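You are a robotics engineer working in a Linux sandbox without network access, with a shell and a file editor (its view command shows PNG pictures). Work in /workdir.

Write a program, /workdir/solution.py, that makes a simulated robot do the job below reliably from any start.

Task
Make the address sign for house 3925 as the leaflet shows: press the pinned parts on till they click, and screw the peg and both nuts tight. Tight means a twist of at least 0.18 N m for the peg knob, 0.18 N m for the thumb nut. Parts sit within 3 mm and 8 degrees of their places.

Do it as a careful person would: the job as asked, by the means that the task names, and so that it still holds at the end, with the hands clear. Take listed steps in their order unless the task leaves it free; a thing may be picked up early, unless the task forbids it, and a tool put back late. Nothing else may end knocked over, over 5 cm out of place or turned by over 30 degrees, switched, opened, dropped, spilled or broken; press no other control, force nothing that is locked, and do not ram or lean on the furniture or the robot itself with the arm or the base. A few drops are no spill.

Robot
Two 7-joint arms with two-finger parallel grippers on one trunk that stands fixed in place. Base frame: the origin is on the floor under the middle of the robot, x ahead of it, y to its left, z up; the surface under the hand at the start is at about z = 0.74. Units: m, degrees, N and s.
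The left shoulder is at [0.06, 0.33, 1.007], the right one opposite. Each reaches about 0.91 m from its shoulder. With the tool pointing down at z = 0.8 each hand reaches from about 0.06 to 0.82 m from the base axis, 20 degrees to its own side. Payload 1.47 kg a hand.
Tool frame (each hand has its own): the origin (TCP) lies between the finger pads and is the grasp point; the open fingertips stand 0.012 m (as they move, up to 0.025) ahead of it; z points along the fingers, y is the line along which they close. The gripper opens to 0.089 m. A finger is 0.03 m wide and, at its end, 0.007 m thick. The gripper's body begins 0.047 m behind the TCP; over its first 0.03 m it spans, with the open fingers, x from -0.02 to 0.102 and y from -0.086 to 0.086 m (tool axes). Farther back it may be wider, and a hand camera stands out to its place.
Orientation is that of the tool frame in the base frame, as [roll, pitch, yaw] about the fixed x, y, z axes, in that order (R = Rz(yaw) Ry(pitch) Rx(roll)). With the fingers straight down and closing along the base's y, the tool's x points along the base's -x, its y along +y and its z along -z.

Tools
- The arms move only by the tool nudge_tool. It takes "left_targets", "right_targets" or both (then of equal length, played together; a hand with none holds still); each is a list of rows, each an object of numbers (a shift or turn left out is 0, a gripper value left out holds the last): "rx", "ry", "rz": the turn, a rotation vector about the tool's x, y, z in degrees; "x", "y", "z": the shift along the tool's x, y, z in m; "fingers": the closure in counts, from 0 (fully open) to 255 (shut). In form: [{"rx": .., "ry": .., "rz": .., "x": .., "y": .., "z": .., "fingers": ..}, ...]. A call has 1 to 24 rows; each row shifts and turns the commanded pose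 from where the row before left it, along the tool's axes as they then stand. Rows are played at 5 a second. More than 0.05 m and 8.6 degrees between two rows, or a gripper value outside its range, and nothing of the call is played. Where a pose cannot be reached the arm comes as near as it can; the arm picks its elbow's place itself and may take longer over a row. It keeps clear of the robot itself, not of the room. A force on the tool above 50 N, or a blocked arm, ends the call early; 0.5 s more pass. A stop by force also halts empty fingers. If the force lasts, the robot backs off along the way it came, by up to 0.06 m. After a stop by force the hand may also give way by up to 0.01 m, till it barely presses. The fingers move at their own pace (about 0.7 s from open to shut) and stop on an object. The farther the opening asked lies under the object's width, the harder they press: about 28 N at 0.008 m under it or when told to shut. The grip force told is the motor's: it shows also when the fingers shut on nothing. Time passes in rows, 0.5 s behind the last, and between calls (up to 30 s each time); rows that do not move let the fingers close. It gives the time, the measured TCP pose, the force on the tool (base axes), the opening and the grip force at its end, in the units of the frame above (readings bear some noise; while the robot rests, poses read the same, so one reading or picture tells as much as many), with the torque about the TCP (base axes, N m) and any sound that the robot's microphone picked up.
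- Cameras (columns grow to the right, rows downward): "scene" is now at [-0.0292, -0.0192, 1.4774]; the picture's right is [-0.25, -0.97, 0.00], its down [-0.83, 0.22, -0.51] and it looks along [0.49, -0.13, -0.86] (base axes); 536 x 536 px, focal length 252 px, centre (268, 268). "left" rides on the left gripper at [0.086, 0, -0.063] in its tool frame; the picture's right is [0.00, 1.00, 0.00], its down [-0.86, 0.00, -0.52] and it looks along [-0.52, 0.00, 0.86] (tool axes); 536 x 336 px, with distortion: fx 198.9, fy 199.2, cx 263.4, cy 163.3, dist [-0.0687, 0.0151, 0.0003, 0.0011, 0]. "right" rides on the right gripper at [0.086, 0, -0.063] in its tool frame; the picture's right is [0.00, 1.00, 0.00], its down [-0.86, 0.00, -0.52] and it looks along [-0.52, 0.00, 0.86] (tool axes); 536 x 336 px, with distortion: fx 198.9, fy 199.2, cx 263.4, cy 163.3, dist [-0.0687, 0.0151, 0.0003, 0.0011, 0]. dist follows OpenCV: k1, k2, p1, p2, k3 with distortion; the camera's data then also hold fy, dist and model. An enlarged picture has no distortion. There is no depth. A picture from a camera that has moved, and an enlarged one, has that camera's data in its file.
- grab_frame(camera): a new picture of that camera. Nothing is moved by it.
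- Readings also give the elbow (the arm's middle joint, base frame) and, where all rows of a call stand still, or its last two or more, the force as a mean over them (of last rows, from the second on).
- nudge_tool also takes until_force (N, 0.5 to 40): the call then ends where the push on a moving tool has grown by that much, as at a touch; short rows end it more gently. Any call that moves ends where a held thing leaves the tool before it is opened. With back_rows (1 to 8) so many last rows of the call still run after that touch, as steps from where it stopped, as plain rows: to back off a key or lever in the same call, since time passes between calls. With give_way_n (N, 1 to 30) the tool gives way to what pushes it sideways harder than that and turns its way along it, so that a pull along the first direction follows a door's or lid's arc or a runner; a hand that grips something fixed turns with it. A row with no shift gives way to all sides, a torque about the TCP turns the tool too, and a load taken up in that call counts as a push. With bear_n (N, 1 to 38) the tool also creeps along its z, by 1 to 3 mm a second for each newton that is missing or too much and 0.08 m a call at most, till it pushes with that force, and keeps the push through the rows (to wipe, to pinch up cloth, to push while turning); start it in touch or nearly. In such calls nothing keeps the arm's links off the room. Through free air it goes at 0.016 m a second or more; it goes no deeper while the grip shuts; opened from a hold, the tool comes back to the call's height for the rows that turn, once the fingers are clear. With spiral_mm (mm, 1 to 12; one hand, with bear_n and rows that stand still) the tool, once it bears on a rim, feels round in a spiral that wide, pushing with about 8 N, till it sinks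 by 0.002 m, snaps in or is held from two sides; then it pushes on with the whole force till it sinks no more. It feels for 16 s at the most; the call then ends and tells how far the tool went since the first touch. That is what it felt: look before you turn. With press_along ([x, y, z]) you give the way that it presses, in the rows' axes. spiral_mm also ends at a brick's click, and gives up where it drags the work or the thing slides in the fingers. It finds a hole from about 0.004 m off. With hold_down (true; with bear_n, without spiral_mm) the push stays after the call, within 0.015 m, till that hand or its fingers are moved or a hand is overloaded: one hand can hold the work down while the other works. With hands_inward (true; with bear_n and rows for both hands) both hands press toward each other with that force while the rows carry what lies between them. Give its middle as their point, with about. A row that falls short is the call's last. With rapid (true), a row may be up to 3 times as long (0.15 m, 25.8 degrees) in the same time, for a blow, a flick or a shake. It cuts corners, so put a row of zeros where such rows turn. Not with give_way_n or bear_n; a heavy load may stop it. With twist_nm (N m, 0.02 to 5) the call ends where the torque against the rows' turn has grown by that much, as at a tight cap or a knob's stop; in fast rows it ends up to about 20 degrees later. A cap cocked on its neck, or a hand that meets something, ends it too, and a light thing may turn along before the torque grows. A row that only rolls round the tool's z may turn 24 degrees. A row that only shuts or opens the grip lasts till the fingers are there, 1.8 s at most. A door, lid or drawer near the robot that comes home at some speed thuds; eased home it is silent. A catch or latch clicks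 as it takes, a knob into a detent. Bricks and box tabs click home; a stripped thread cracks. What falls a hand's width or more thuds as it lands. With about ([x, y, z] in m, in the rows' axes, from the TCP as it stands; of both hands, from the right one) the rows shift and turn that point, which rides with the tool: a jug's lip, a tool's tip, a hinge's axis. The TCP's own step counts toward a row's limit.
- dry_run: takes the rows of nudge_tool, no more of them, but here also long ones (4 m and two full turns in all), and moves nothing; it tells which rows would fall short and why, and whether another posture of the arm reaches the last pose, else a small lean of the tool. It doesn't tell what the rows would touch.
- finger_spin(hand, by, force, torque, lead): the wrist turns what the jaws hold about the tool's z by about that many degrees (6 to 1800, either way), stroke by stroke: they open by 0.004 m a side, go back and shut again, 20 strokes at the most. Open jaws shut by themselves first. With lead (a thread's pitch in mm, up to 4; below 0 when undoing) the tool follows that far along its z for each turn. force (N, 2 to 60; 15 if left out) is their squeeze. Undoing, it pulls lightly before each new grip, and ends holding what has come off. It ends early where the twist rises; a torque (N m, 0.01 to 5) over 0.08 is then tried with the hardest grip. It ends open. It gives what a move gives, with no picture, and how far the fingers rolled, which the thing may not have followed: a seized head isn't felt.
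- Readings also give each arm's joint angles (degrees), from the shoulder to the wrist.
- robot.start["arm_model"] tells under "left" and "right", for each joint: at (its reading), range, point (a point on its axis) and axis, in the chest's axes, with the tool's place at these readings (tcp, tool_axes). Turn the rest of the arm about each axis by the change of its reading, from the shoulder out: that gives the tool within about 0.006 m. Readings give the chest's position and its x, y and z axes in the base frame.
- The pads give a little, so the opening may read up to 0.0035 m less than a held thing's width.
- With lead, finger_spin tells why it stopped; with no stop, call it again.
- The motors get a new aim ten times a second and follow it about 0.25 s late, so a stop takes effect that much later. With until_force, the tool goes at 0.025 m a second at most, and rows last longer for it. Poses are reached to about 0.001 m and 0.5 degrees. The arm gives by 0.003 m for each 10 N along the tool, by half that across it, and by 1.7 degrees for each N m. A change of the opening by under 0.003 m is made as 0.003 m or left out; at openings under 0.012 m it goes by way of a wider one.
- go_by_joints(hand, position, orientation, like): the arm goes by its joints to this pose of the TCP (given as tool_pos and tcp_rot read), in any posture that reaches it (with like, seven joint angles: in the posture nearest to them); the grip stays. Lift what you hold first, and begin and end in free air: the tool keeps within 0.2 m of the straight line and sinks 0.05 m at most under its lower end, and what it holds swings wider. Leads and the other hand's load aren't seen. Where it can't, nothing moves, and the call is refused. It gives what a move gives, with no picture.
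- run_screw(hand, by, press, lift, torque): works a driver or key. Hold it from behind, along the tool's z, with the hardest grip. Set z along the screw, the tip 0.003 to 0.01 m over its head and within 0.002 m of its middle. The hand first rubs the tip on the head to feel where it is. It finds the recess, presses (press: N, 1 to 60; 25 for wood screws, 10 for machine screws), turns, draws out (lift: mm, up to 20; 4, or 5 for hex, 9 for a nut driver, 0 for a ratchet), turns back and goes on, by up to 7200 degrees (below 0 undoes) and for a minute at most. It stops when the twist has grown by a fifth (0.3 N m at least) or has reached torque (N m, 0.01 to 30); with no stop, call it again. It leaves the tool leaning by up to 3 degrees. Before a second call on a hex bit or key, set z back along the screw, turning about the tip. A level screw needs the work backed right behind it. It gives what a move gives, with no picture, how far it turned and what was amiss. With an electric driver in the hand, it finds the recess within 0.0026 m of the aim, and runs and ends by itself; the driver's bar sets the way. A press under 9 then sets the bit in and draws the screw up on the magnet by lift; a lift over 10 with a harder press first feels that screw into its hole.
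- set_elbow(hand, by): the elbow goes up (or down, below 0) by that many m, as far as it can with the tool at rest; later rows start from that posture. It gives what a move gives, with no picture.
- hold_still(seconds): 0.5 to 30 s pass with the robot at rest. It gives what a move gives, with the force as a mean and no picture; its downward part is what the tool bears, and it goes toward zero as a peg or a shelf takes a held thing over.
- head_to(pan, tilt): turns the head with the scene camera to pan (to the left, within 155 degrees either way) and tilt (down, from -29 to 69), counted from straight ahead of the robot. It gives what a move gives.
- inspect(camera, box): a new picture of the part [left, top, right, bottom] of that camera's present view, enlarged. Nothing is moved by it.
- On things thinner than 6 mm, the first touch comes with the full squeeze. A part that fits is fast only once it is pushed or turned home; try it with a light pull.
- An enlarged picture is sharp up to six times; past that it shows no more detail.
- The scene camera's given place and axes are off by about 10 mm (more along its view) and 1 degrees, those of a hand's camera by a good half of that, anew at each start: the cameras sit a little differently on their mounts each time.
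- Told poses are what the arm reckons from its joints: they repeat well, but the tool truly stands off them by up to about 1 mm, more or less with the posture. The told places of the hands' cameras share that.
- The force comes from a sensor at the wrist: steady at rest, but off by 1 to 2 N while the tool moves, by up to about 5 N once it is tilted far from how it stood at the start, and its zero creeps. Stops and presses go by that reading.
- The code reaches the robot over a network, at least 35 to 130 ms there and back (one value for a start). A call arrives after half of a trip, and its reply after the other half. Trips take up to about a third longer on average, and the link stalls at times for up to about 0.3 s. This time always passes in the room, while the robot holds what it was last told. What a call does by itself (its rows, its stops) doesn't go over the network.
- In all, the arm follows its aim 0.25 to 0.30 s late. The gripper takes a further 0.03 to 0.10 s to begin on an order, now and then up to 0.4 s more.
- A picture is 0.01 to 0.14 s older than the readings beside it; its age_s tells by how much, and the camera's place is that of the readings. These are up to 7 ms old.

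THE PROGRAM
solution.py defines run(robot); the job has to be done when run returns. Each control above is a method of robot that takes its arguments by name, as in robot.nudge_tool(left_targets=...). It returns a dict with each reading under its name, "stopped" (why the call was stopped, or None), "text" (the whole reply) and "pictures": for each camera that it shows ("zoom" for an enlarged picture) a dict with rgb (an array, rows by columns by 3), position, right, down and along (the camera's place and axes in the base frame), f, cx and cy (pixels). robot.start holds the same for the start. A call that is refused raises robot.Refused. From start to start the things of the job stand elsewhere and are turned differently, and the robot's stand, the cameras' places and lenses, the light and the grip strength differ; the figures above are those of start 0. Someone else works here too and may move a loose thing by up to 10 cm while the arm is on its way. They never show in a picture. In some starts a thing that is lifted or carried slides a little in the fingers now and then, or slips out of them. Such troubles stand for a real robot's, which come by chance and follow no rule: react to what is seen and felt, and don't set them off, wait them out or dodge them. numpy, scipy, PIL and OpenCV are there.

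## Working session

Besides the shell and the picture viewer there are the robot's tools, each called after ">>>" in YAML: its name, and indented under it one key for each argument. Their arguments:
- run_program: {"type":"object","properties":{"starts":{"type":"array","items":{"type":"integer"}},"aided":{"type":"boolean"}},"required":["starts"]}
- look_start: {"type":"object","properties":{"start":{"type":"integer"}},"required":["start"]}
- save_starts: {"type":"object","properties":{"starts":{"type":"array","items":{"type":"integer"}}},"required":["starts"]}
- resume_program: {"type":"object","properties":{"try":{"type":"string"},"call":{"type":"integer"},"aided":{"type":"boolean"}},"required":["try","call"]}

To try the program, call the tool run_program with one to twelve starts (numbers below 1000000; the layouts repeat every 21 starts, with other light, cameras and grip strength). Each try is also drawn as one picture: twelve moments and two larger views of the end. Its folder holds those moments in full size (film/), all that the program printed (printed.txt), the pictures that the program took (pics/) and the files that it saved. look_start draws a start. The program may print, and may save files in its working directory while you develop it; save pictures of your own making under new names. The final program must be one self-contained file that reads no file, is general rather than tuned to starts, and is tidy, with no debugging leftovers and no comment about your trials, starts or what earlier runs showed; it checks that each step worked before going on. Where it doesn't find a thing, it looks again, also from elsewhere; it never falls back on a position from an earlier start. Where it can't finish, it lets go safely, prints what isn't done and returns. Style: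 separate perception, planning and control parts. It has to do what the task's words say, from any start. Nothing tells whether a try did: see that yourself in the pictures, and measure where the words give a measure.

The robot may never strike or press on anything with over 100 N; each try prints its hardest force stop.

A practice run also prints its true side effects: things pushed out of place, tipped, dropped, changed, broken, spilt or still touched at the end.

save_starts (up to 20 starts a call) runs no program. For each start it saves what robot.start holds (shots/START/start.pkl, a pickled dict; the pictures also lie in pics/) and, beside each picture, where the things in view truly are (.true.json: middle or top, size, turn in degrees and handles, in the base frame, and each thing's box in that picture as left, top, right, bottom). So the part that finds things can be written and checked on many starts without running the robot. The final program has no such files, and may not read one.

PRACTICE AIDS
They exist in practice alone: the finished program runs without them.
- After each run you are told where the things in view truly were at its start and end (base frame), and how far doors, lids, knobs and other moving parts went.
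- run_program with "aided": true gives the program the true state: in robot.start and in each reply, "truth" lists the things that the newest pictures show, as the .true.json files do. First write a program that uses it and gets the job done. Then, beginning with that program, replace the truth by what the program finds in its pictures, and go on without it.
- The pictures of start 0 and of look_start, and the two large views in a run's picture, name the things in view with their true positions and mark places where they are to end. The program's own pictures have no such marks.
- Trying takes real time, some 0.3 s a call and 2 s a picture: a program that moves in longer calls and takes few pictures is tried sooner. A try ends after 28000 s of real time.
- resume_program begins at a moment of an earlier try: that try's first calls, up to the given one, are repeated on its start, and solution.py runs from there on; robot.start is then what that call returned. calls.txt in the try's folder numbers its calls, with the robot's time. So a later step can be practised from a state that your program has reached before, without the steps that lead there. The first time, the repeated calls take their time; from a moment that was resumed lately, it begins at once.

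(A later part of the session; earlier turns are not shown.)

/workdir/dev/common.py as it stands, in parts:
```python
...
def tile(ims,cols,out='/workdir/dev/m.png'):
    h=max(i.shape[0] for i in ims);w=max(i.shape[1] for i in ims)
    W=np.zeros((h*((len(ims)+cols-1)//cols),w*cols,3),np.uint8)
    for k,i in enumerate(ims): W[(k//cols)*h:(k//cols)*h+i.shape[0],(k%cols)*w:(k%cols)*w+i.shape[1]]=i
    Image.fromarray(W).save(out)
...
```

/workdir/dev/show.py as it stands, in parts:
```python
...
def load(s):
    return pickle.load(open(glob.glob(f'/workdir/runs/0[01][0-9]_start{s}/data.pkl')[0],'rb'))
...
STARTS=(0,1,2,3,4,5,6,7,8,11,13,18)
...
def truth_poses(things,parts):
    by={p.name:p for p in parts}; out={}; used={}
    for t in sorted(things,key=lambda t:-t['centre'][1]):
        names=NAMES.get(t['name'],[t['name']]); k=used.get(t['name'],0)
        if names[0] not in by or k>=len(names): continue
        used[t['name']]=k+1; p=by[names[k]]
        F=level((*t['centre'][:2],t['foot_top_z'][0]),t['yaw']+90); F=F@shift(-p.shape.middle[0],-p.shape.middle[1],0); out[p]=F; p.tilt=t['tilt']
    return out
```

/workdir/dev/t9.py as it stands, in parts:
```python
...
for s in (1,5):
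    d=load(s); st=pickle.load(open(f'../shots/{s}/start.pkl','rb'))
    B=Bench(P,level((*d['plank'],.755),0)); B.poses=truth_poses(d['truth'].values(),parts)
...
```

```bash
cd /workdir; cat dev/a.txt dev/b.txt | cut -c1-150; cd dev; python3 show.py survey 4 0.75 0 1 2 8
```

```text
   0 planter frame T(0.59) 0.65 (array([-0.1, -0.6, -0.9]), np.float64(0.4), np.float64(8.4), 8) 
   0 lower slat  0.67 (array([-1.8, -0.7, -1.8]), np.float64(0.0), np.float64(8.7), 0) BAD
   0 digit three T(0.57) 0.57 (array([-0.2,  0.2,  0. ]), np.float64(0.0), np.float64(0.7), 0) 
   0 digit nine T(0.54) 0.54 (array([0.1, 0.2, 0.7]), np.float64(0.5), np.float64(1.4), 0) 
   0 digit two T(0.56) 0.56 (array([ 0.1, -0.1,  0.1]), np.float64(0.1), np.float64(1.7), 0) 
   0 digit five T(0.57) 0.57 (array([-0. , -0. , -0.5]), np.float64(0.3), np.float64(0.6), 0) 
   0 lantern T(0.54) 0.62 (array([ 0.3, -0.6, -2.8]), np.float64(144.5), np.float64(177.7), 0) BAD
   0 peg knob T(0.54) 0.55 (array([ 0. ,  0.1, -0.5]), 0, np.float64(1.1), 0) 
   0 hanger batten T(0.45) 0.61 (array([ -6.1, -11.9,   8.8]), np.float64(18.0), np.float64(104.2), 0) BAD
   0 near thumb nut T(0.47) 0.47 (array([ 0.2,  0.8, -0.5]), 0, np.float64(0.9), 0) 
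   0 far thumb nut T(0.31) 0.39 (array([ 0.7, -0.4, -1.1]), 0, np.float64(28.5), 40) BAD
0 0.65 0.67 0.62 0.69 0.61 0.63 0.57 0.54 0.56 0.57 0.62 0.55 0.61 0.47 0.39 593s
   1 planter frame T(0.41) 0.53 (array([-3.5,  9.8, -2.3]), np.float64(175.7), np.float64(78.8), 10) BAD
   1 upper slat T(0.57) 0.64 (array([ 0.5, -0.2,  0.5]), np.float64(37.0), np.float64(177.6), 0) BAD
   1 orange daisy T(0.60) 0.60 (array([ 0.3,  0.2, -0.7]), np.float64(0.0), np.float64(1.0), 0) 
   1 digit three T(0.57) 0.57 (array([-0.3,  0.1, -0. ]), np.float64(0.2), np.float64(0.6), 0) 
   1 digit nine T(0.53) 0.53 (array([0.2, 0.4, 0.1]), np.float64(0.1), np.float64(1.5), 0) 
   1 digit two T(0.54) 0.54 (array([ 0.3,  0.1, -0.1]), np.float64(0.4), np.float64(0.9), 0) 
   1 digit five T(0.53) 0.54 (array([0.2, 0.2, 0.6]), np.float64(0.1), np.float64(1.4), 0) 
   1 lantern T(0.53) 0.56 (array([ 0.7, -0.4, -0. ]), np.float64(0.1), np.float64(1.3), 0) 
   1 peg knob T(0.52) 0.54 (array([ 0. ,  0.1, -1.1]), 0, np.float64(1.8), 0) 
   1 hanger batten T(0.50) 0.64 (array([-7.3, -5.2,  3.5]), np.float64(159.5), np.float64(74.7), 0) BAD
   1 near thumb nut T(0.47) 0.50 (array([ 0.2,  0.8, -0.5]), 0, np.float64(1.3), 0) 
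   1 far thumb nut T(0.47) 0.48 (array([ 0.2,  0.7, -0.8]), 0, np.float64(1.0), 0) 
1 0.53 0.63 0.64 0.62 0.60 0.62 0.57 0.53 0.54 0.54 0.56 0.54 0.64 0.50 0.48 694s
   2 planter frame T(0.55) 0.55 (array([-0.2,  0.3,  1.7]), np.float64(0.4), np.float64(8.1), 8) 
   2 lower slat T(0.59) 0.63 (array([-0. ,  0.3,  3. ]), np.float64(0.2), np.float64(2.8), 0) BAD
   2 upper slat T(0.55) 0.59 (array([0. , 0.7, 2.7]), np.float64(0.0), np.float64(1.7), 0) 
   2 yellow daisy T(0.59) 0.59 (array([0. , 0.4, 2. ]), np.float64(0.6), np.float64(1.2), 0) 
   2 orange daisy T(0.55) 0.56 (array([-0.1,  0.6,  1.5]), np.float64(0.4), np.float64(0.4), 0) 
   2 pink daisy T(0.58) 0.58 (array([-0.2,  0.6,  1.7]), np.float64(0.2), np.float64(0.3), 0) 
   2 digit three T(0.54) 0.54 (array([-0.2,  1. ,  2.1]), np.float64(0.0), np.float64(0.5), 0) 
   2 digit nine T(0.54) 0.55 (array([-0. ,  0.6,  3. ]), np.float64(0.6), np.float64(1.6), 0) BAD
   2 digit two T(0.54) 0.54 (array([0.2, 0.6, 1.8]), np.float64(0.4), np.float64(0.9), 0) 
   2 digit five T(0.49) 0.50 (array([0. , 0.7, 2.3]), np.float64(0.7), np.float64(0.7), 0) 
   2 lantern T(0.46) 0.58 (array([ 0.6, -0.6,  2.6]), np.float64(168.5), np.float64(170.6), 0) BAD
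   2 peg knob T(0.51) 0.53 (array([-0.1,  0.7,  0.7]), 0, np.float64(1.7), 0) 
   2 hanger batten T(0.46) 0.51 (array([0.2, 1.4, 4.5]), np.float64(0.6), np.float64(2.8), 0) BAD
   2 near thumb nut T(0.46) 0.46 (array([-0. ,  1.2,  0.9]), 0, np.float64(1.4), 0) 
   2 far thumb nut T(0.36) 0.42 (array([ 273.8, -556. ,   -6.5]), 0, np.float64(92.0), 0) BAD
2 0.55 0.63 0.59 0.59 0.56 0.58 0.54 0.55 0.54 0.50 0.58 0.53 0.51 0.46 0.42 735s
   3 upper slat T(0.55) 0.78 (array([0.1, 0.3, 1.5]), np.float64(0.0), np.float64(4.0), 0) 
   3 orange daisy T(0.58) 0.59 (array([-0.3,  0.2, -0. ]), np.float64(0.3), np.float64(1.4), 0) 
   3 pink daisy T(0.59) 0.61 (array([-0.3,  0.3, -0.1]), np.float64(0.1), np.float64(0.3), 0) 
   3 lantern T(0.58) 0.58 (array([ 0.2, -0.6,  0.9]), np.float64(0.2), np.float64(0.7), 0) 
   3 hanger batten T(0.57) 0.58 (array([ 0.4,  0.3, -0. ]), np.float64(0.2), np.float64(0.7), 0) 
   3 near thumb nut T(0.58) 0.59 (array([-0.5,  0.5, -0.1]), 0, np.float64(1.1), 0) 
   3 far thumb nut T(0.54) 0.57 (array([-0.3,  0.7,  1.5]), 0, np.float64(1.3), 0) 
3 0.66 0.76 0.78 0.68 0.59 0.61 0.66 0.62 0.63 0.64 0.58 0.61 0.58 0.59 0.57 147s
   4 planter frame T(0.21) 0.55 (array([1.5, 0.1, 0.4]), np.float64(0.5), np.float64(10.8), 11) 
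   4 lower slat  0.68 (array([ -3.5,  11.7, -10.3]), np.float64(0.5), np.float64(11.1), 0) BAD
   4 digit three T(0.58) 0.58 (array([-0. ,  0.4,  0.9]), np.float64(0.0), np.float64(1.0), 0) 
   4 digit nine T(0.53) 0.53 (array([0.3, 0.5, 0.7]), np.float64(0.3), np.float64(1.8), 0) 
   4 digit two T(0.50) 0.51 (array([0.4, 0.2, 1. ]), np.float64(0.4), np.float64(0.4), 0) 
   4 digit five T(0.50) 0.50 (array([-0.1,  0. ,  0.8]), np.float64(0.5), np.float64(0.3), 0) 
   4 lantern T(0.44) 0.53 (array([-0.4, -1. , -2. ]), np.float64(129.1), np.float64(177.7), 0) BAD
   4 peg knob T(0.47) 0.50 (array([-0.3, -0.4, -0.3]), 0, np.float64(2.9), 0) 
   4 hanger batten T(0.43) 0.48 (array([-0.2, -0.3,  1.9]), np.float64(179.3), np.float64(174.8), 0) BAD
   4 near thumb nut T(0.46) 0.46 (array([ 0.1,  0.1, -0.8]), 0, np.float64(1.3), 0) 
   4 far thumb nut T(0.44) 0.46 (array([ 0.2,  0.2, -0.3]), 0, np.float64(2.2), 0) 
4 0.55 0.68 0.61 0.69 0.61 0.66 0.58 0.53 0.51 0.50 0.53 0.50 0.48 0.46 0.46 616s
   5 planter frame T(0.53) 0.53 (array([-0.7, -0.1,  2.2]), np.float64(0.3), np.float64(0.4), 0) 
   5 yellow daisy T(0.37) 0.52 (array([-0.9, -0.2,  1.5]), np.float64(1.6), np.float64(28.1), 28) 
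   5 orange daisy T(0.58) 0.60 (array([-0.8,  0.3,  1.4]), np.float64(0.3), np.float64(1.7), 0) 
   5 digit three T(0.57) 0.57 (array([ 0.3, -0.1,  1.8]), np.float64(0.2), np.float64(0.5), 0) 
   5 digit nine T(0.52) 0.52 (array([-0.1,  0.2,  2.6]), np.float64(0.0), np.float64(1.0), 0) 
   5 digit two T(0.57) 0.57 (array([0.5, 0.3, 3.3]), np.float64(0.6), np.float64(3.0), 0) BAD
   5 digit five T(0.58) 0.59 (array([0.2, 0.1, 1.9]), np.float64(0.2), np.float64(0.7), 0) 
   5 lantern T(0.55) 0.59 (array([ 0.6, -0.3,  0.5]), np.float64(91.7), np.float64(178.7), 0) BAD
   5 peg knob T(0.56) 0.56 (array([-0.2,  0.4,  1.2]), 0, np.float64(1.0), 0) 
   5 near thumb nut T(0.55) 0.56 (array([0.3, 1. , 1.2]), 0, np.float64(1.1), 0) 
   5 far thumb nut T(0.55) 0.55 (array([-0.3,  0.3,  0.1]), 0, np.float64(0.8), 0) 
5 0.53 0.68 0.66 0.52 0.60 0.60 0.57 0.52 0.57 0.59 0.59 0.56 0.61 0.56 0.55 665s
   6 planter frame T(0.38) 0.60 (array([0.4, 0.8, 0.3]), np.float64(0.2), np.float64(14.2), 14) 
   6 digit three T(0.59) 0.59 (array([-0.9, -0.1,  1.1]), np.float64(0.0), np.float64(0.9), 0) 
   6 digit nine T(0.54) 0.55 (array([-0.6,  0.5,  0.8]), np.float64(0.3), np.float64(0.8), 0) 
   6 digit two T(0.58) 0.59 (array([-0.6,  0.1,  1. ]), np.float64(0.3), np.float64(0.7), 0) 
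   6 digit five T(0.56) 0.56 (array([-0.6, -0.3,  1. ]), np.float64(0.2), np.float64(0.3), 0) 
   6 peg knob T(0.56) 0.56 (array([-0.9, -0.3,  0. ]), 0, np.float64(1.5), 0) 
   6 near thumb nut T(0.53) 0.56 (array([-0.8,  0.4,  0.6]), 0, np.float64(2.6), 0) 
   6 far thumb nut T(0.53) 0.55 (array([-1.1,  0.5,  2.1]), 0, np.float64(1.3), 0) 
6 0.60 0.69 0.62 0.62 0.62 0.64 0.59 0.55 0.59 0.56 0.60 0.56 0.67 0.56 0.55 653s
   7 planter frame T(0.57) 0.58 (array([-1.2,  0.6, -0.6]), np.float64(0.7), np.float64(0.2), 0) 
   7 yellow daisy T(0.57) 0.59 (array([-1.3,  0.6,  0.1]), np.float64(0.1), np.float64(2.6), 0) 
   7 digit three T(0.55) 0.56 (array([-1. ,  0.3,  0. ]), np.float64(0.2), np.float64(1.4), 0) 
   7 digit nine T(0.54) 0.54 (array([-1. ,  0.8,  0.7]), np.float64(0.7), np.float64(1.2), 0) 
   7 digit two T(0.54) 0.54 (array([-0.8,  0.3, -0.1]), np.float64(0.1), np.float64(0.7), 0) 
   7 lantern T(0.47) 0.49 (array([-0.9,  0.4,  0.1]), np.float64(0.6), np.float64(1.1), 0) 
   7 peg knob T(0.50) 0.52 (array([-1.1,  0.2, -0.9]), 0, np.float64(3.5), 0) 
   7 hanger batten T(0.42) 0.46 (array([-1.2, -0.5,  1.5]), np.float64(0.3), np.float64(4.0), 0) 
   7 near thumb nut T(0.46) 0.47 (array([-1.1,  0.8,  0.1]), 0, np.float64(2.7), 0) 
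   7 far thumb nut T(0.46) 0.47 (array([-1.1,  1. , -0.5]), 0, np.float64(2.3), 0) 
7 0.58 0.69 0.61 0.59 0.61 0.61 0.56 0.54 0.54 0.61 0.49 0.52 0.46 0.47 0.47 550s
   8 planter frame T(0.59) 0.59 (array([0.7, 0.9, 0.1]), np.float64(0.1), np.float64(0.5), 0) 
   8 upper slat T(0.59) 0.61 (array([-0.1,  1. ,  1. ]), np.float64(2.3), np.float64(172.5), 0) BAD
   8 digit three T(0.58) 0.60 (array([-0.7,  0.6,  1.4]), np.float64(0.0), np.float64(0.8), 0) 
   8 digit nine T(0.52) 0.53 (array([-0.1,  0.9,  1.1]), np.float64(0.7), np.float64(1.1), 0) 
   8 digit two T(0.58) 0.58 (array([0. , 0.5, 1.1]), np.float64(0.3), np.float64(0.6), 0) 
   8 peg knob T(0.54) 0.54 (array([0. , 0.4, 0.2]), 0, np.float64(0.3), 0) 
   8 hanger batten T(0.57) 0.58 (array([-1.3,  0.4,  1.9]), np.float64(0.4), np.float64(0.7), 0) 
   8 near thumb nut T(0.47) 0.47 (array([-0.2,  0.3,  0.1]), 0, np.float64(1.6), 0) 
   8 far thumb nut T(0.32) 0.42 (array([ 305.4, -626. ,   12.6]), 0, np.float64(96.3), 45) BAD
8 0.59 0.73 0.61 0.66 0.61 0.66 0.60 0.53 0.58 0.60 0.62 0.54 0.58 0.47 0.42 496s
   11 upper slat T(0.59) 0.65 (array([ 0.4, -0.6,  0.2]), np.float64(0.1), np.float64(0.9), 0) 
   11 yellow daisy T(0.32) 0.54 (array([ 0.1, -0.9, -1.1]), np.float64(3.5), np.float64(31.1), 30) 
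   11 digit three T(0.55) 0.56 (array([-0.2, -0.7,  0.2]), np.float64(0.1), np.float64(0.8), 0) 
   11 digit nine T(0.58) 0.58 (array([ 0.4, -0.3, -0. ]), np.float64(0.2), np.float64(1.5), 0) 
   11 digit two T(0.59) 0.60 (array([ 0.7, -0.6,  0.3]), np.float64(0.1), np.float64(0.7), 0) 
   11 digit five T(0.53) 0.53 (array([ 0.4, -0.3,  0.5]), np.float64(0.4), np.float64(0.6), 0) 
   11 lantern T(0.48) 0.58 (array([ 0.3, -1.4, -3. ]), np.float64(169.0), np.float64(177.0), 0) BAD
   11 peg knob T(0.52) 0.52 (array([ 0.3, -0.7, -0.9]), 0, np.float64(1.8), 0) 
   11 hanger batten T(0.44) 0.69 (array([-8. , -4.8,  1.6]), np.float64(19.9), np.float64(105.3), 0) BAD
   11 near thumb nut T(0.46) 0.46 (array([ 0.4, -0.3, -0.8]), 0, np.float64(3.4), 0) 
   11 far thumb nut T(0.34) 0.42 (array([ 0.8, -0. , -1.1]), 0, np.float64(25.2), 39) BAD
11 0.63 0.64 0.65 0.54 0.61 0.64 0.56 0.58 0.60 0.53 0.58 0.52 0.69 0.46 0.42 642s
   13 planter frame T(0.57) 0.57 (array([-1.2,  0. ,  0.4]), np.float64(0.3), np.float64(0.3), 0) 
   13 orange daisy T(0.60) 0.60 (array([-0.8, -0.2,  1. ]), np.float64(0.2), np.float64(0.4), 0) 
   13 digit three T(0.60) 0.60 (array([-1.2, -0.3,  0.9]), np.float64(0.1), np.float64(0.5), 0) 
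   13 digit nine T(0.56) 0.57 (array([-0.9, -0. ,  1.6]), np.float64(0.8), np.float64(2.3), 0) 
   13 digit five T(0.60) 0.60 (array([-1.1,  0. ,  1.6]), np.float64(0.3), np.float64(2.9), 0) 
   13 lantern T(0.50) 0.52 (array([-0.5,  0.5,  0.4]), np.float64(0.1), np.float64(0.9), 0) 
   13 peg knob T(0.57) 0.57 (array([-1.1, -0.4, -0. ]), 0, np.float64(1.2), 0) 
   13 hanger batten T(0.58) 0.70 (array([ -7.9, -11.2,   7.9]), np.float64(16.7), np.float64(104.8), 0) BAD
   13 near thumb nut T(0.53) 0.55 (array([-1. , -0.1, -0.1]), 0, np.float64(1.1), 0) 
   13 far thumb nut T(0.51) 0.51 (array([-1.2,  0.1,  0.4]), 0, np.float64(3.4), 0) 
13 0.57 0.69 0.63 0.68 0.60 0.62 0.60 0.57 0.60 0.60 0.52 0.57 0.70 0.55 0.51 481s
   18 upper slat T(0.59) 0.64 (array([ 0. , -0.3,  1. ]), np.float64(0.1), np.float64(1.5), 0) 
   18 yellow daisy T(0.23) 0.53 (array([-0.4, -0.6, -0.1]), np.float64(9.2), np.float64(44.1), 43) BAD
   18 digit three T(0.57) 0.58 (array([-0.2, -0.2,  0.7]), np.float64(0.2), np.float64(0.7), 0) 
   18 digit nine T(0.53) 0.53 (array([0.2, 0.1, 1. ]), np.float64(0.0), np.float64(2.6), 0) 
   18 digit two T(0.56) 0.57 (array([ 0.2, -0.3,  0.8]), np.float64(0.1), np.float64(0.8), 0) 
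   18 digit five T(0.59) 0.59 (array([ 0.4, -0.4,  0.7]), np.float64(0.2), np.float64(0.7), 0) 
   18 lantern T(0.54) 0.61 (array([-0.1, -0.5, -0.1]), np.float64(24.0), np.float64(178.5), 0) BAD
   18 peg knob T(0.55) 0.55 (array([-0.2, -0.2, -0. ]), 0, np.float64(1.3), 0) 
   18 hanger batten T(0.52) 0.53 (array([-0.8, -0.9,  0.4]), np.float64(145.4), np.float64(178.8), 0) BAD
   18 near thumb nut T(0.48) 0.48 (array([-0.2,  0.1,  0.4]), 0, np.float64(4.1), 0) 
   18 far thumb nut T(0.29) 0.38 (array([ 296.4, -475.1,   16.8]), 0, np.float64(87.4), 40) BAD
18 0.67 0.66 0.64 0.53 0.62 0.64 0.58 0.53 0.57 0.59 0.61 0.55 0.53 0.48 0.38 676s
16
```

View /workdir/dev/m.png

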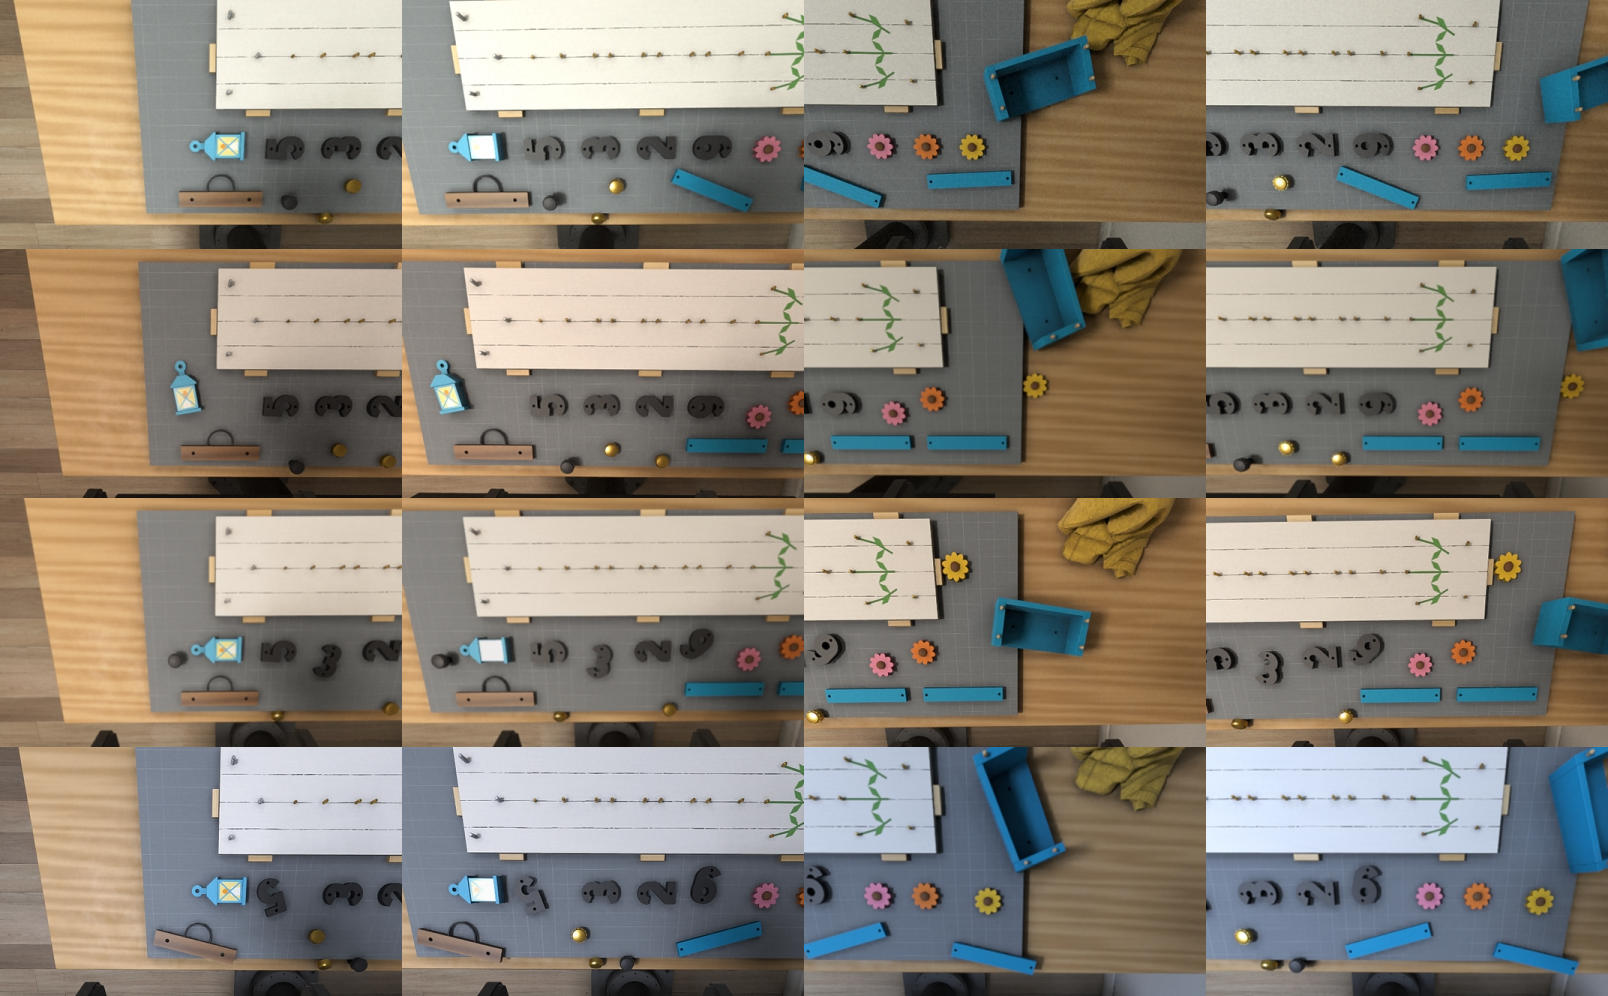

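```bash
cd /workdir; cut -c1-230 runs/013_start3/printed.txt | sed -n '1,200p' | grep -v "^   above" | head -150
```

```text
16 ['lantern ornament', 'hanger batten', 'planter frame', 'planter slat', 'planter slat', 'digit five', 'digit three', 'digit two', 'digit nine', 'wooden daisy', 'wooden daisy', 'wooden daisy', 'peg knob', 'thumb nut', 'thumb nut'
left plank (625.7 -124.5 755.1) h0.2 t0.0
touch (580.9 -4.7 791.1) h0.0 t179.9 [ 0.2 -0.1  0. ] left joints allow a turn about the tool's z of: [230.0, -170.0] | stopped in row 12 (left hand): the force on the tool changed by as much as was asked; the commanded pose now l
   rest (580.9 -4.7 791.1) h0.0 t179.9 [0.1 0.  0.2] -> plank z 754.6
touch (579.8 -4.7 791.0) h0.0 t179.9 [-0.6  0.5  2. ] left joints allow a turn about the tool's z of: [230.0, -170.0] | stopped in row 5 (left hand): the force on the tool changed by as much as was asked; the commanded pose now li
   rest (579.8 -4.7 791.1) h0.0 t179.9 [-0.4  0.1  1.2] -> plank z 754.6
right plank (624.2 -124.5 754.7) h0.2 t0.0
touch (579.3 -244.8 791.1) h0.1 t179.8 [0.4 0.2 0.1] right joints allow a turn about the tool's z of: [200.0, -220.0] | stopped in row 11 (right hand): the force on the tool changed by as much as was asked; the commanded pose now 
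   rest (579.3 -244.8 791.1) h0.1 t179.8 [0.4 0.  0.1] -> plank z 754.6
touch (579.7 -244.3 791.0) h37.0 t179.7 [-0.1  0.   0. ] right joints allow a turn about the tool's z of: [200.0, -220.0] | stopped in row 4 (right hand): the force on the tool changed by as much as was asked; the commanded pose n
   rest (579.8 -244.3 791.0) h37.0 t179.7 [ 0.   0.  -0.2] -> plank z 754.5
== planter frame right
 pre (603.0 -570.0 755.0) h124.0 t0.0 -> (602.8 -569.7 755.3) h124.2 t0.1 0.75
 down None [ 0.1  0.2  0.   3.8  1.4 -2.2]
 gap 7.9 sq 27.2 [ 0.1 -0.2  0.5]
 held change (-0.2 -0.2 0.0) h0.1 t0.1 0.78  seat change (0.0 -0.0 0.4) h0.0 t0.0
   touch (0.1 0.6 5.9) h0.2 t0.1 [-0.5 -0.2 -0.2] gap 7.9 right joints allow a turn about the tool's z of: [220.0, -200.0] | stopped in row 5 (right hand): the force on the tool changed by as much as was asked; the commanded pose 
   bear 10 (0.3 0.6 1.0) h0.2 t0.3 [-4.2 -1.5 10.2] gap 7.9 right joints allow a turn about the tool's z of: [220.0, -200.0]
   bear 20 (0.7 0.3 -0.4) h0.3 t0.3 [-7.9  0.  19. ] gap 7.9 right joints allow a turn about the tool's z of: [220.0, -200.0] | heard: snap
   bear 30 (2.6 0.2 -4.1) h0.3 t0.7 [-10.9   0.8  27.4] gap 7.9 right joints allow a turn about the tool's z of: [220.0, -200.0]
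   bear 38 (6.7 0.3 -16.3) h0.3 t1.4 [-5.9  0.1 29. ] gap 7.9 right joints allow a turn about the tool's z of: [220.0, -200.0]
 after (0.4 0.4 0.5) h0.4 t0.2 0.78 t 117.3
== lower slat right
 pre (413.0 -218.0 755.0) h105.0 t0.0 -> (413.0 -217.9 755.2) h105.3 t0.1 0.84
 down None [-0.5  0.2 -0.3 -3.7  2.6 -1.6]
 gap 25.9 sq 24.3 [ 0.1 -0.1  0.3]
 held change (-0.1 0.2 0.5) h0.0 t0.1 0.88  seat change (-0.6 -0.5 0.5) h0.3 t0.1
   touch (-0.3 0.3 2.2) h0.1 t0.2 [0.  0.  0.6] gap 25.9 right joints allow a turn about the tool's z of: [220.0, -200.0] | stopped in row 7 (right hand): the force on the tool changed by as much as was asked; the commanded pose n
   bear 10 (-1.0 0.4 2.0) h0.0 t0.1 [-5.   0.7 10. ] gap 25.9 right joints allow a turn about the tool's z of: [220.0, -200.0]
   bear 20 (-1.3 0.5 1.8) h0.1 t0.2 [-8.6  1.3 19. ] gap 25.9 right joints allow a turn about the tool's z of: [220.0, -200.0]
   bear 30 (-2.4 0.1 -2.1) h0.0 t0.5 [-11.8   2.2  29.1] gap 25.9 right joints allow a turn about the tool's z of: [220.0, -200.0] | heard: snap
   bear 38 (-2.7 0.1 -2.3) h0.0 t0.7 [-17.1   3.   37.5] gap 25.9 right joints allow a turn about the tool's z of: [220.0, -200.0]
 after (-0.3 0.3 1.0) h0.1 t0.6 0.79 t 153.9
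== upper slat right
 pre (412.0 -465.0 755.0) h90.0 t0.0 -> (412.3 -464.8 755.3) h90.2 t0.0 0.83
 down None [ 0.3 -0.2 -0.2 -4.3 -1.7 -3.5]
 gap 25.9 sq 25.3 [-0.6 -0.1  1.1]
 held change (0.2 0.3 0.4) h-0.0 t0.1 0.90  seat change (0.2 -0.0 0.4) h0.1 t0.0
   touch (-1.2 -0.3 6.3) h0.1 t0.3 [ 0.5  0.2 -0.3] gap 25.9 right joints allow a turn about the tool's z of: [210.0, -200.0] | stopped in row 5 (right hand): the force on the tool changed by as much as was asked; the commanded po
   bear 10 (-1.0 -0.1 1.8) h0.1 t0.3 [-1.7  0.1  9.4] gap 25.9 right joints allow a turn about the tool's z of: [210.0, -200.0]
   bear 20 (-0.9 -0.1 0.8) h0.1 t0.4 [-8.4  0.4 20.7] gap 25.9 right joints allow a turn about the tool's z of: [210.0, -200.0] | heard: snap
   bear 30 (-4.2 -0.2 -8.3) h0.1 t0.9 [-5.3  0.3 22.6] gap 25.9 right joints allow a turn about the tool's z of: [210.0, -200.0]
   bear 38 (-6.4 0.0 -35.4) h0.1 t1.3 [ 0.2  0.  18.8] gap 26.6 right joints allow a turn about the tool's z of: [210.0, -200.0]
 after (-0.7 0.8 0.9) h0.0 t0.9 0.79 t 188.2
== yellow daisy right
 pre (487.0 -518.0 755.0) h177.0 t0.0 -> (486.9 -518.3 755.4) h176.8 t0.1 0.87
 down None [ 0.2  0.3 -0.2 -0.6  0.1  2.7]
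 gap 40.3 sq 24.0 [-0.1 -0.3  0.1]
 held change (0.1 -0.2 0.2) h0.1 t0.2 0.45  seat change (-0.2 -0.0 -0.1) h0.0 t0.0
   touch (-0.3 0.9 2.0) h0.0 t0.2 [-0.2 -0.1  0.8] gap 40.3 right joints allow a turn about the tool's z of: [120.0, -300.0] | stopped in row 7 (right hand): the force on the tool changed by as much as was asked; the commanded pos
   bear 10 (-0.2 1.2 0.9) h-0.1 t0.2 [-5.2 -1.5 10.1] gap 40.3 right joints allow a turn about the tool's z of: [120.0, -300.0] | heard: snap
   bear 20 (-0.4 1.0 -1.6) h-0.1 t0.2 [-9.8 -1.8 19.3] gap 40.3 right joints allow a turn about the tool's z of: [120.0, -310.0]
   bear 30 (-0.6 1.0 -2.1) h-0.1 t0.2 [-15.1  -0.6  29.2] gap 40.3 right joints allow a turn about the tool's z of: [120.0, -310.0]
   bear 38 (-0.6 1.0 -2.1) h-0.1 t0.2 [-19.4  -0.8  37. ] gap 40.3 right joints allow a turn about the tool's z of: [120.0, -310.0]
 after (-1.0 0.6 -0.1) h0.1 t0.5 0.88 t 222.8
== orange daisy right
 pre (482.0 -405.0 755.0) h0.0 t0.0 -> (482.5 -404.3 755.5) h0.2 t0.1 0.87
 down None [ 0.2 -0.2 -0.3  1.5 -3.9 -1.3]
 gap 40.3 sq 22.2 [ 0.  -0.1  0.1]
 held change (0.3 -0.1 -0.2) h0.0 t0.1 0.79  seat change (0.3 -0.9 0.1) h0.0 t0.0
   touch (0.3 -0.4 1.8) h-0.1 t0.3 [-0.2 -0.1  0.7] gap 40.3 right joints allow a turn about the tool's z of: [250.0, -150.0] | stopped in row 7 (right hand): the force on the tool changed by as much as was asked; the commanded po
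   bear 10 (0.5 -0.5 1.6) h-0.1 t0.2 [-3.7 -0.4  9.1] gap 40.3 right joints allow a turn about the tool's z of: [250.0, -150.0]
   bear 20 (1.4 -0.3 -2.2) h-0.1 t0.2 [-9.3  0.3 18.7] gap 40.3 right joints allow a turn about the tool's z of: [250.0, -150.0] | heard: snap
   bear 30 (1.4 -0.3 -2.3) h-0.1 t0.2 [-15.5  -0.4  29.8] gap 40.3 right joints allow a turn about the tool's z of: [250.0, -150.0]
   bear 38 (1.5 -0.3 -2.4) h-0.1 t0.2 [-20.4  -0.5  37.8] gap 40.3 right joints allow a turn about the tool's z of: [250.0, -150.0]
 after (0.5 -0.0 0.7) h-0.1 t0.3 0.84 t 258.6
== pink daisy right
 pre (482.0 -325.0 755.0) h0.0 t0.0 -> (482.6 -324.6 755.7) h0.2 t0.1 0.86
 down None [-0.3 -0.  -0.1  0.7 -2.3 -2.7]
 gap 40.3 sq 22.7 [ 0.2 -0.1  0.1]
 held change (-0.3 0.2 -0.4) h-0.0 t0.1 0.79  seat change (1.1 -0.6 0.0) h0.0 t0.0
   touch (0.1 -0.2 2.0) h-0.0 t0.2 [0.4 0.  0.3] gap 40.3 right joints allow a turn about the tool's z of: [220.0, -190.0] | stopped in row 7 (right hand): the force on the tool changed by as much as was asked; the commanded pose 
   bear 10 (0.7 -0.2 1.5) h-0.0 t0.3 [-3.4 -0.5  9.8] gap 40.3 right joints allow a turn about the tool's z of: [220.0, -190.0]
   bear 20 (2.3 0.6 -2.4) h-0.1 t0.5 [-7.6 -0.4 19.1] gap 40.3 right joints allow a turn about the tool's z of: [220.0, -190.0]
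   bear 30 (2.4 0.6 -2.5) h-0.0 t0.2 [-12.8  -0.1  29.5] gap 40.3 right joints allow a turn about the tool's z of: [220.0, -190.0]
   bear 38 (2.4 0.7 -2.6) h-0.0 t0.1 [-17.   -0.5  38.1] gap 40.3 right joints allow a turn about the tool's z of: [220.0, -190.0]
 after (0.9 0.0 1.6) h-0.1 t0.4 0.82 t 292.4
== digit three right
 pre (488.8 -58.3 755.0) h-70.0 t0.0 -> (489.3 -57.4 756.3) h-70.2 t0.1 0.83
 down None [ 0.   0.2 -0.3  2.2  0.7 -2.8]
 gap 40.0 sq 22.0 [-0.1 -0.1  0.1]
 held change (-0.9 0.9 0.3) h-1.2 t0.2 0.84  seat change (1.5 -0.6 0.2) h-0.0 t0.0
   touch (0.2 0.2 2.8) h-0.2 t0.1 [ 0.  -0.2  0.9] gap 40.0 right joints allow a turn about the tool's z of: [260.0, -130.0] | stopped in row 9 (right hand): the force on the tool changed by as much as was asked; the commanded pos
   bear 10 (0.4 0.5 1.6) h-0.3 t0.2 [-4.7 -2.  10.9] gap 40.0 right joints allow a turn about the tool's z of: [260.0, -130.0] | heard: snap
   bear 20 (0.5 1.0 -1.7) h-0.4 t0.2 [-10.4  -5.5  20.5] gap 40.0 right joints allow a turn about the tool's z of: [260.0, -130.0]
   bear 30 (0.6 1.1 -1.7) h-0.4 t0.2 [-15.4  -8.4  30. ] gap 40.0 right joints allow a turn about the tool's z of: [260.0, -130.0]
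   bear 38 (0.6 1.2 -1.8) h-0.4 t0.3 [-17.2  -9.2  37.7] gap 40.0 right joints allow a turn about the tool's z of: [260.0, -130.0]
 after (0.2 0.7 1.3) h0.0 t0.1 0.84 t 325.2
== digit nine right
 pre (485.0 -231.0 755.0) h0.0 t0.0 -> (485.0 -230.3 756.1) h0.2 t0.0 0.83
 down None [-0.5 -0.2 -0.2  0.2 -1.8 -2.7]
 gap 40.7 sq 26.2 [-0.1 -0.1  0.2]
 held change (-0.6 0.8 0.3) h-0.4 t0.3 0.81  seat change (0.4 -0.2 0.0) h-0.0 t0.0
   touch (0.2 -0.0 9.9) h-0.2 t0.2 [ 1.2  0.1 -0.3] gap 40.7 right joints allow a turn about the tool's z of: [270.0, -130.0] | stopped in row 5 (right hand): the force on the tool changed by as much as was asked; the commanded po
   bear 10 (0.5 0.2 1.6) h-0.1 t0.4 [-3.7 -1.8  9.5] gap 40.7 right joints allow a turn about the tool's z of: [270.0, -130.0] | heard: snap
   bear 20 (0.7 0.8 -0.5) h-0.0 t0.2 [-8.6 -3.9 18.8] gap 40.7 right joints allow a turn about the tool's z of: [270.0, -130.0]
   bear 30 (0.7 0.9 -2.1) h0.1 t0.3 [-14.1  -6.7  30. ] gap 40.7 right joints allow a turn about the tool's z of: [270.0, -130.0]
   bear 38 (0.7 0.9 -2.1) h0.1 t0.3 [-18.6  -8.6  38. ] gap 40.7 right joints allow a turn about the tool's z of: [270.0, -130.0]
 after (0.5 0.3 2.0) h-0.1 t0.4 0.84 t 358.4
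== digit two right
 pre (484.9 -134.0 755.0) h0.0 t0.0 -> (485.3 -133.2 756.0) h0.2 t0.2 0.84
 down None [-0.5 -0.4 -0.4  1.4 -1.9 -5. ]
 gap 39.2 sq 22.3 [-0.4  0.1  0.3]
 held change (-1.1 0.2 0.3) h0.2 t0.4 0.80  seat change (0.9 -0.4 0.1) h0.0 t0.0
   touch (0.5 0.3 2.7) h0.2 t0.2 [-0.1 -0.3  0.6] gap 39.2 right joints allow a turn about the tool's z of: [280.0, -130.0] | stopped in row 9 (right hand): the force on the tool changed by as much as was asked; the commanded pose
   bear 10 (0.7 0.5 2.2) h0.1 t0.2 [-5.2 -1.8 10.2] gap 39.2 right joints allow a turn about the tool's z of: [280.0, -130.0]
   bear 20 (-0.2 0.9 -1.5) h0.3 t0.4 [-10.8  -2.8  20.9] gap 39.2 right joints allow a turn about the tool's z of: [280.0, -130.0] | heard: snap
   bear 30 (-0.1 1.0 -1.6) h0.3 t0.4 [-15.5  -4.3  29.5] gap 39.2 right joints allow a turn about the tool's z of: [280.0, -130.0]
   bear 38 (-0.1 1.0 -1.6) h0.3 t0.4 [-21.3  -6.3  39.6] gap 39.2 right joints allow a turn about the tool's z of: [280.0, -130.0]
 after (0.3 0.2 1.5) h0.2 t0.2 0.83 t 390.4
== digit five right
 pre (458.2 46.6 755.0) h-42.0 t0.0 -> (459.2 46.5 756.1) h-42.0 t0.1 0.89
 down None [-0.1 -0.5 -0.   0.6 -2.5  0.3]
 gap 39.6 sq 23.4 [-0.3 -0.2  0.2]
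 held change (-0.4 -0.3 -0.2) h-0.6 t0.3 0.13  seat change (1.1 -0.4 0.0) h0.0 t0.0
   touch (0.2 -0.2 -1.6) h-0.1 t0.1 [0.  0.  0.3] gap 29.9 right joints allow a turn about the tool's z of: [290.0, -130.0]
   bear 10 (0.6 -0.2 -1.9) h-0.1 t0.2 [-3.7 -0.6  9.8] gap 31.0 right joints allow a turn about the tool's z of: [290.0, -130.0]
   bear 20 (3.4 0.4 -1.9) h-0.0 t0.2 [-4.2 -1.  18.4] gap 31.3 right joints allow a turn about the tool's z of: [290.0, -130.0]
   bear 30 (2.3 0.3 -1.9) h-0.1 t0.2 [-12.5  -2.2  30.9] gap 28.1 right joints allow a turn about the tool's z of: [290.0, -130.0]
   bear 38 (2.6 0.3 -2.0) h-0.1 t0.3 [-15.9  -2.7  37.4] gap 28.4 right joints allow a turn about the tool's z of: [290.0, -130.0]
 after (0.1 -0.0 -0.3) h-0.2 t0.5 0.16 t 426.8
== lantern left
 pre (524.7 240.0 755.0) h38.0 t0.0 -> (525.6 239.3 755.4) h37.9 t0.4 0.81
 down None [ 0.  -0.2 -0.2  1.4  2.   1.9]
 gap 38.2 sq 25.2 [0.1 0.  0.4]
 held change (-0.4 0.6 0.2) h0.0 t0.2 0.83  seat change (-0.0 -0.1 -0.2) h0.0 t0.0
   touch (0.6 -0.3 0.9) h0.2 t0.2 [ 1.  -0.2  0.6] gap 38.2 left joints allow a turn about the tool's z of: [130.0, -260.0] | stopped in row 9 (left hand): the force on the tool changed by as much as was asked; the commanded pose 
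   bear 10 (0.9 -0.5 0.5) h0.2 t0.3 [-2.2  1.8  8.7] gap 38.2 left joints allow a turn about the tool's z of: [140.0, -260.0]
   bear 20 (1.8 -1.0 0.4) h0.2 t0.3 [-6.5  3.1 18.5] gap 38.2 left joints allow a turn about the tool's z of: [140.0, -260.0]
   bear 30 (2.2 -1.3 -0.1) h0.1 t0.2 [-11.    6.2  29.5] gap 38.2 left joints allow a turn about the tool's z of: [140.0, -260.0]
   bear 38 (2.7 -1.4 -0.2) h0.1 t0.2 [-15.2   8.8  37.8] gap 38.2 left joints allow a turn about the tool's z of: [140.0, -260.0]
 after (0.1 -0.5 -0.0) h-0.7 t2.1 0.43 t 462.9
== peg knob left
 pre (374.0 60.0 755.0) h-94.0 t0.0 -> (374.9 59.9 755.0) h-93.9 t0.2 0.84
 down None [-0.5 -0.   0.2 -2.1 -2.3 -0.3]
 gap 26.6 sq 27.8 [-0.1 -0.2  0.1]
 held change (-0.3 -0.8 -0.4) h-0.5 t1.1 0.88  seat change (0.7 0.8 -0.2) h-0.0 t0.0
   touch (0.1 -0.1 5.3) h0.0 t0.3 [ 0.  -0.3  0.4] gap 26.6 left joints allow a turn about the tool's z of: [160.0, -240.0] | stopped in row 4 (left hand): the force on the tool changed by as much as was asked; the commanded pose 
   spin (-0.2 1.2 1.5) h-140.6 t2.3 [-0.3 -0.1  0.3] gap 40.7 fingers rolled: 1040.0 | strokes: 7
   spin (-0.8 0.7 -1.2) h-141.6 t1.9 [-0.6 -0.3  0.4] gap 40.3 fingers rolled: 900.0 | strokes: 6
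   spin (-0.8 -1.2 -0.4) h24.1 t0.8 [-0.2 -0.1  0.1] gap 40.3 fingers rolled: 249.0 | strokes: 4 | stopped: the twist at the wrist rose to the torque asked for
 after (-0.2 -0.0 0.4) h-0.2 t0.9 0.83 t 646.0
== hanger batten left
 pre (386.4 198.3 755.0) h60.0 t0.0 -> (387.6 198.5 755.4) h60.2 t0.1 0.65
 down None [-0.4 -0.5  0.6  1.4 -3.4 -1.6]
 gap 28.1 sq 26.3 [-0.4  0.4  1.2]
 held change (0.7 0.1 0.5) h0.2 t0.6 0.66  seat change (1.1 0.0 -0.3) h-0.0 t0.0
   touch (0.3 -0.4 0.9) h-0.2 t0.1 [0.  0.1 0.6] gap 28.1 left joints allow a turn about the tool's z of: [230.0, -190.0] | stopped in row 11 (left hand): the force on the tool changed by as much as was asked; the commanded pose n
   bear 5 (0.7 -0.6 0.9) h-0.2 t0.1 [0.5 0.3 3.5] gap 28.1 left joints allow a turn about the tool's z of: [230.0, -190.0]
 after (0.3 -0.3 0.8) h-0.3 t1.3 0.69 t 672.6
```

```bash
cd /workdir/dev; python3 - <<'E'
from show import *
ims=[]
for s in STARTS:
    d=load(s)
    print(s,[(t[6:],c[0]) for c,t,p,tool,gap in d['views'] if t.startswith('close')])
    for cam,t,p,tool,gap in d['views']:
        if t.startswith('close') and 'frame' not in t: ims.append(cv2.resize(np.asarray(p['rgb'])[...,:3],None,fx=.5,fy=.5,interpolation=cv2.INTER_AREA))
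tile(ims,6)
import glob
for f in sorted(glob.glob('/workdir/shots/*/start.pkl')):
    st=pickle.load(open(f,'rb')); print(f.split('/')[-2],st['left_tool_pos'],st['right_tool_pos'],st['head pan, tilt'],end=' | ')
    T=json.load(open(glob.glob(f.replace('start.pkl','pics/*scene.true.json'))[0]))
    T=T if isinstance(T,list) else T.get('things')
    print([(t['name'],t['centre'][:2],t.get('foot_top_z')) for t in T if not any(k in t['name'] for k in('digit','daisy','planter','lantern','peg','nut','batten','plank','board'))])
E
```

```text
0 []
1 [('planter frame', 'r'), ('planter frame', 'r'), ('planter frame', 'r'), ('wooden daisy', 'r'), ('wooden daisy', 'r'), ('wooden daisy', 'r')]
2 [('thumb nut', 'l'), ('thumb nut', 'l'), ('thumb nut', 'l'), ('planter frame', 'r'), ('planter frame', 'r'), ('planter frame', 'r')]
3 [('planter frame', 'r'), ('planter frame', 'r'), ('planter frame', 'r')]
4 [('planter frame', 'r'), ('planter frame', 'r'), ('planter frame', 'r')]
5 [('planter frame', 'r'), ('planter frame', 'r'), ('planter frame', 'r'), ('wooden daisy', 'r'), ('wooden daisy', 'r'), ('wooden daisy', 'r')]
6 [('planter frame', 'r'), ('planter frame', 'r'), ('planter frame', 'r')]
7 [('planter frame', 'r'), ('planter frame', 'r'), ('planter frame', 'r')]
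8 []
11 [('planter frame', 'r'), ('planter frame', 'r'), ('planter frame', 'r'), ('wooden daisy', 'r'), ('wooden daisy', 'r'), ('wooden daisy', 'r'), ('thumb nut', 'r'), ('thumb nut', 'r'), ('thumb nut', 'r')]
13 [('planter frame', 'r'), ('planter frame', 'r'), ('planter frame', 'r')]
18 [('planter frame', 'r'), ('planter frame', 'r'), ('planter frame', 'r'), ('wooden daisy', 'r'), ('wooden daisy', 'r'), ('wooden daisy', 'r'), ('thumb nut', 'r'), ('thumb nut', 'r'), ('thumb nut', 'r')]
0 [0.4531, 0.0944, 1.0294] [0.391, -0.2474, 1.0713] [-14.8, 59.3] | []
1 [0.4359, 0.1552, 1.0703] [0.3961, -0.2392, 1.0895] [-12.5, 58.7] | []
10 [0.44, 0.144, 1.0192] [0.4121, -0.2105, 1.097] [-9.6, 56.1] | []
11 [0.3676, 0.1348, 1.0815] [0.4397, -0.1462, 1.0406] [-8.3, 52.8] | []
12 [0.4087, 0.2182, 1.0282] [0.4477, -0.1164, 1.0051] [2.3, 51.1] | []
13 [0.4293, 0.1717, 1.0741] [0.3986, -0.2351, 1.0535] [-9.6, 52.3] | []
14 [0.3857, 0.0676, 1.0801] [0.4861, -0.2822, 1.0085] [-12.9, 53.0] | []
15 [0.4226, 0.1881, 1.0602] [0.4191, -0.1967, 1.0341] [-6.8, 56.8] | []
16 [0.3893, 0.0426, 1.0823] [0.472, -0.37, 1.074] [-14.1, 57.2] | []
17 [0.4579, 0.0685, 0.9986] [0.3874, -0.2531, 1.0624] [-16.5, 57.7] | []
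18 [0.4397, 0.1443, 1.0116] [0.3665, -0.1389, 1.078] [-2.4, 56.8] | []
19 [0.4512, 0.1035, 1.0141] [0.3806, -0.2625, 1.0927] [-14.5, 52.8] | []
2 [0.5434, 0.3513, 0.9969] [0.3709, -0.1242, 1.0978] [-9.0, 53.2] | []
3 [0.4527, 0.0975, 1.0017] [0.3728, -0.2741, 1.0702] [-11.3, 62.3] | []
4 [0.416, 0.203, 1.0834] [0.4409, -0.1411, 1.0415] [2.7, 52.3] | []
5 [0.4242, 0.1858, 1.0401] [0.4258, -0.1806, 1.0505] [-8.8, 51.7] | []
6 [0.4154, 0.2035, 1.0864] [0.4397, -0.1442, 0.9928] [-5.1, 57.1] | []
7 [0.4348, 0.1584, 1.0119] [0.4296, -0.1729, 1.0522] [-6.6, 57.5] | []
8 [0.4084, 0.2181, 1.0362] [0.5181, -0.0873, 1.0467] [3.4, 53.5] | []
9 [0.4524, 0.097, 0.9966] [0.3465, -0.1831, 1.102] [-12.4, 54.2] | []
```

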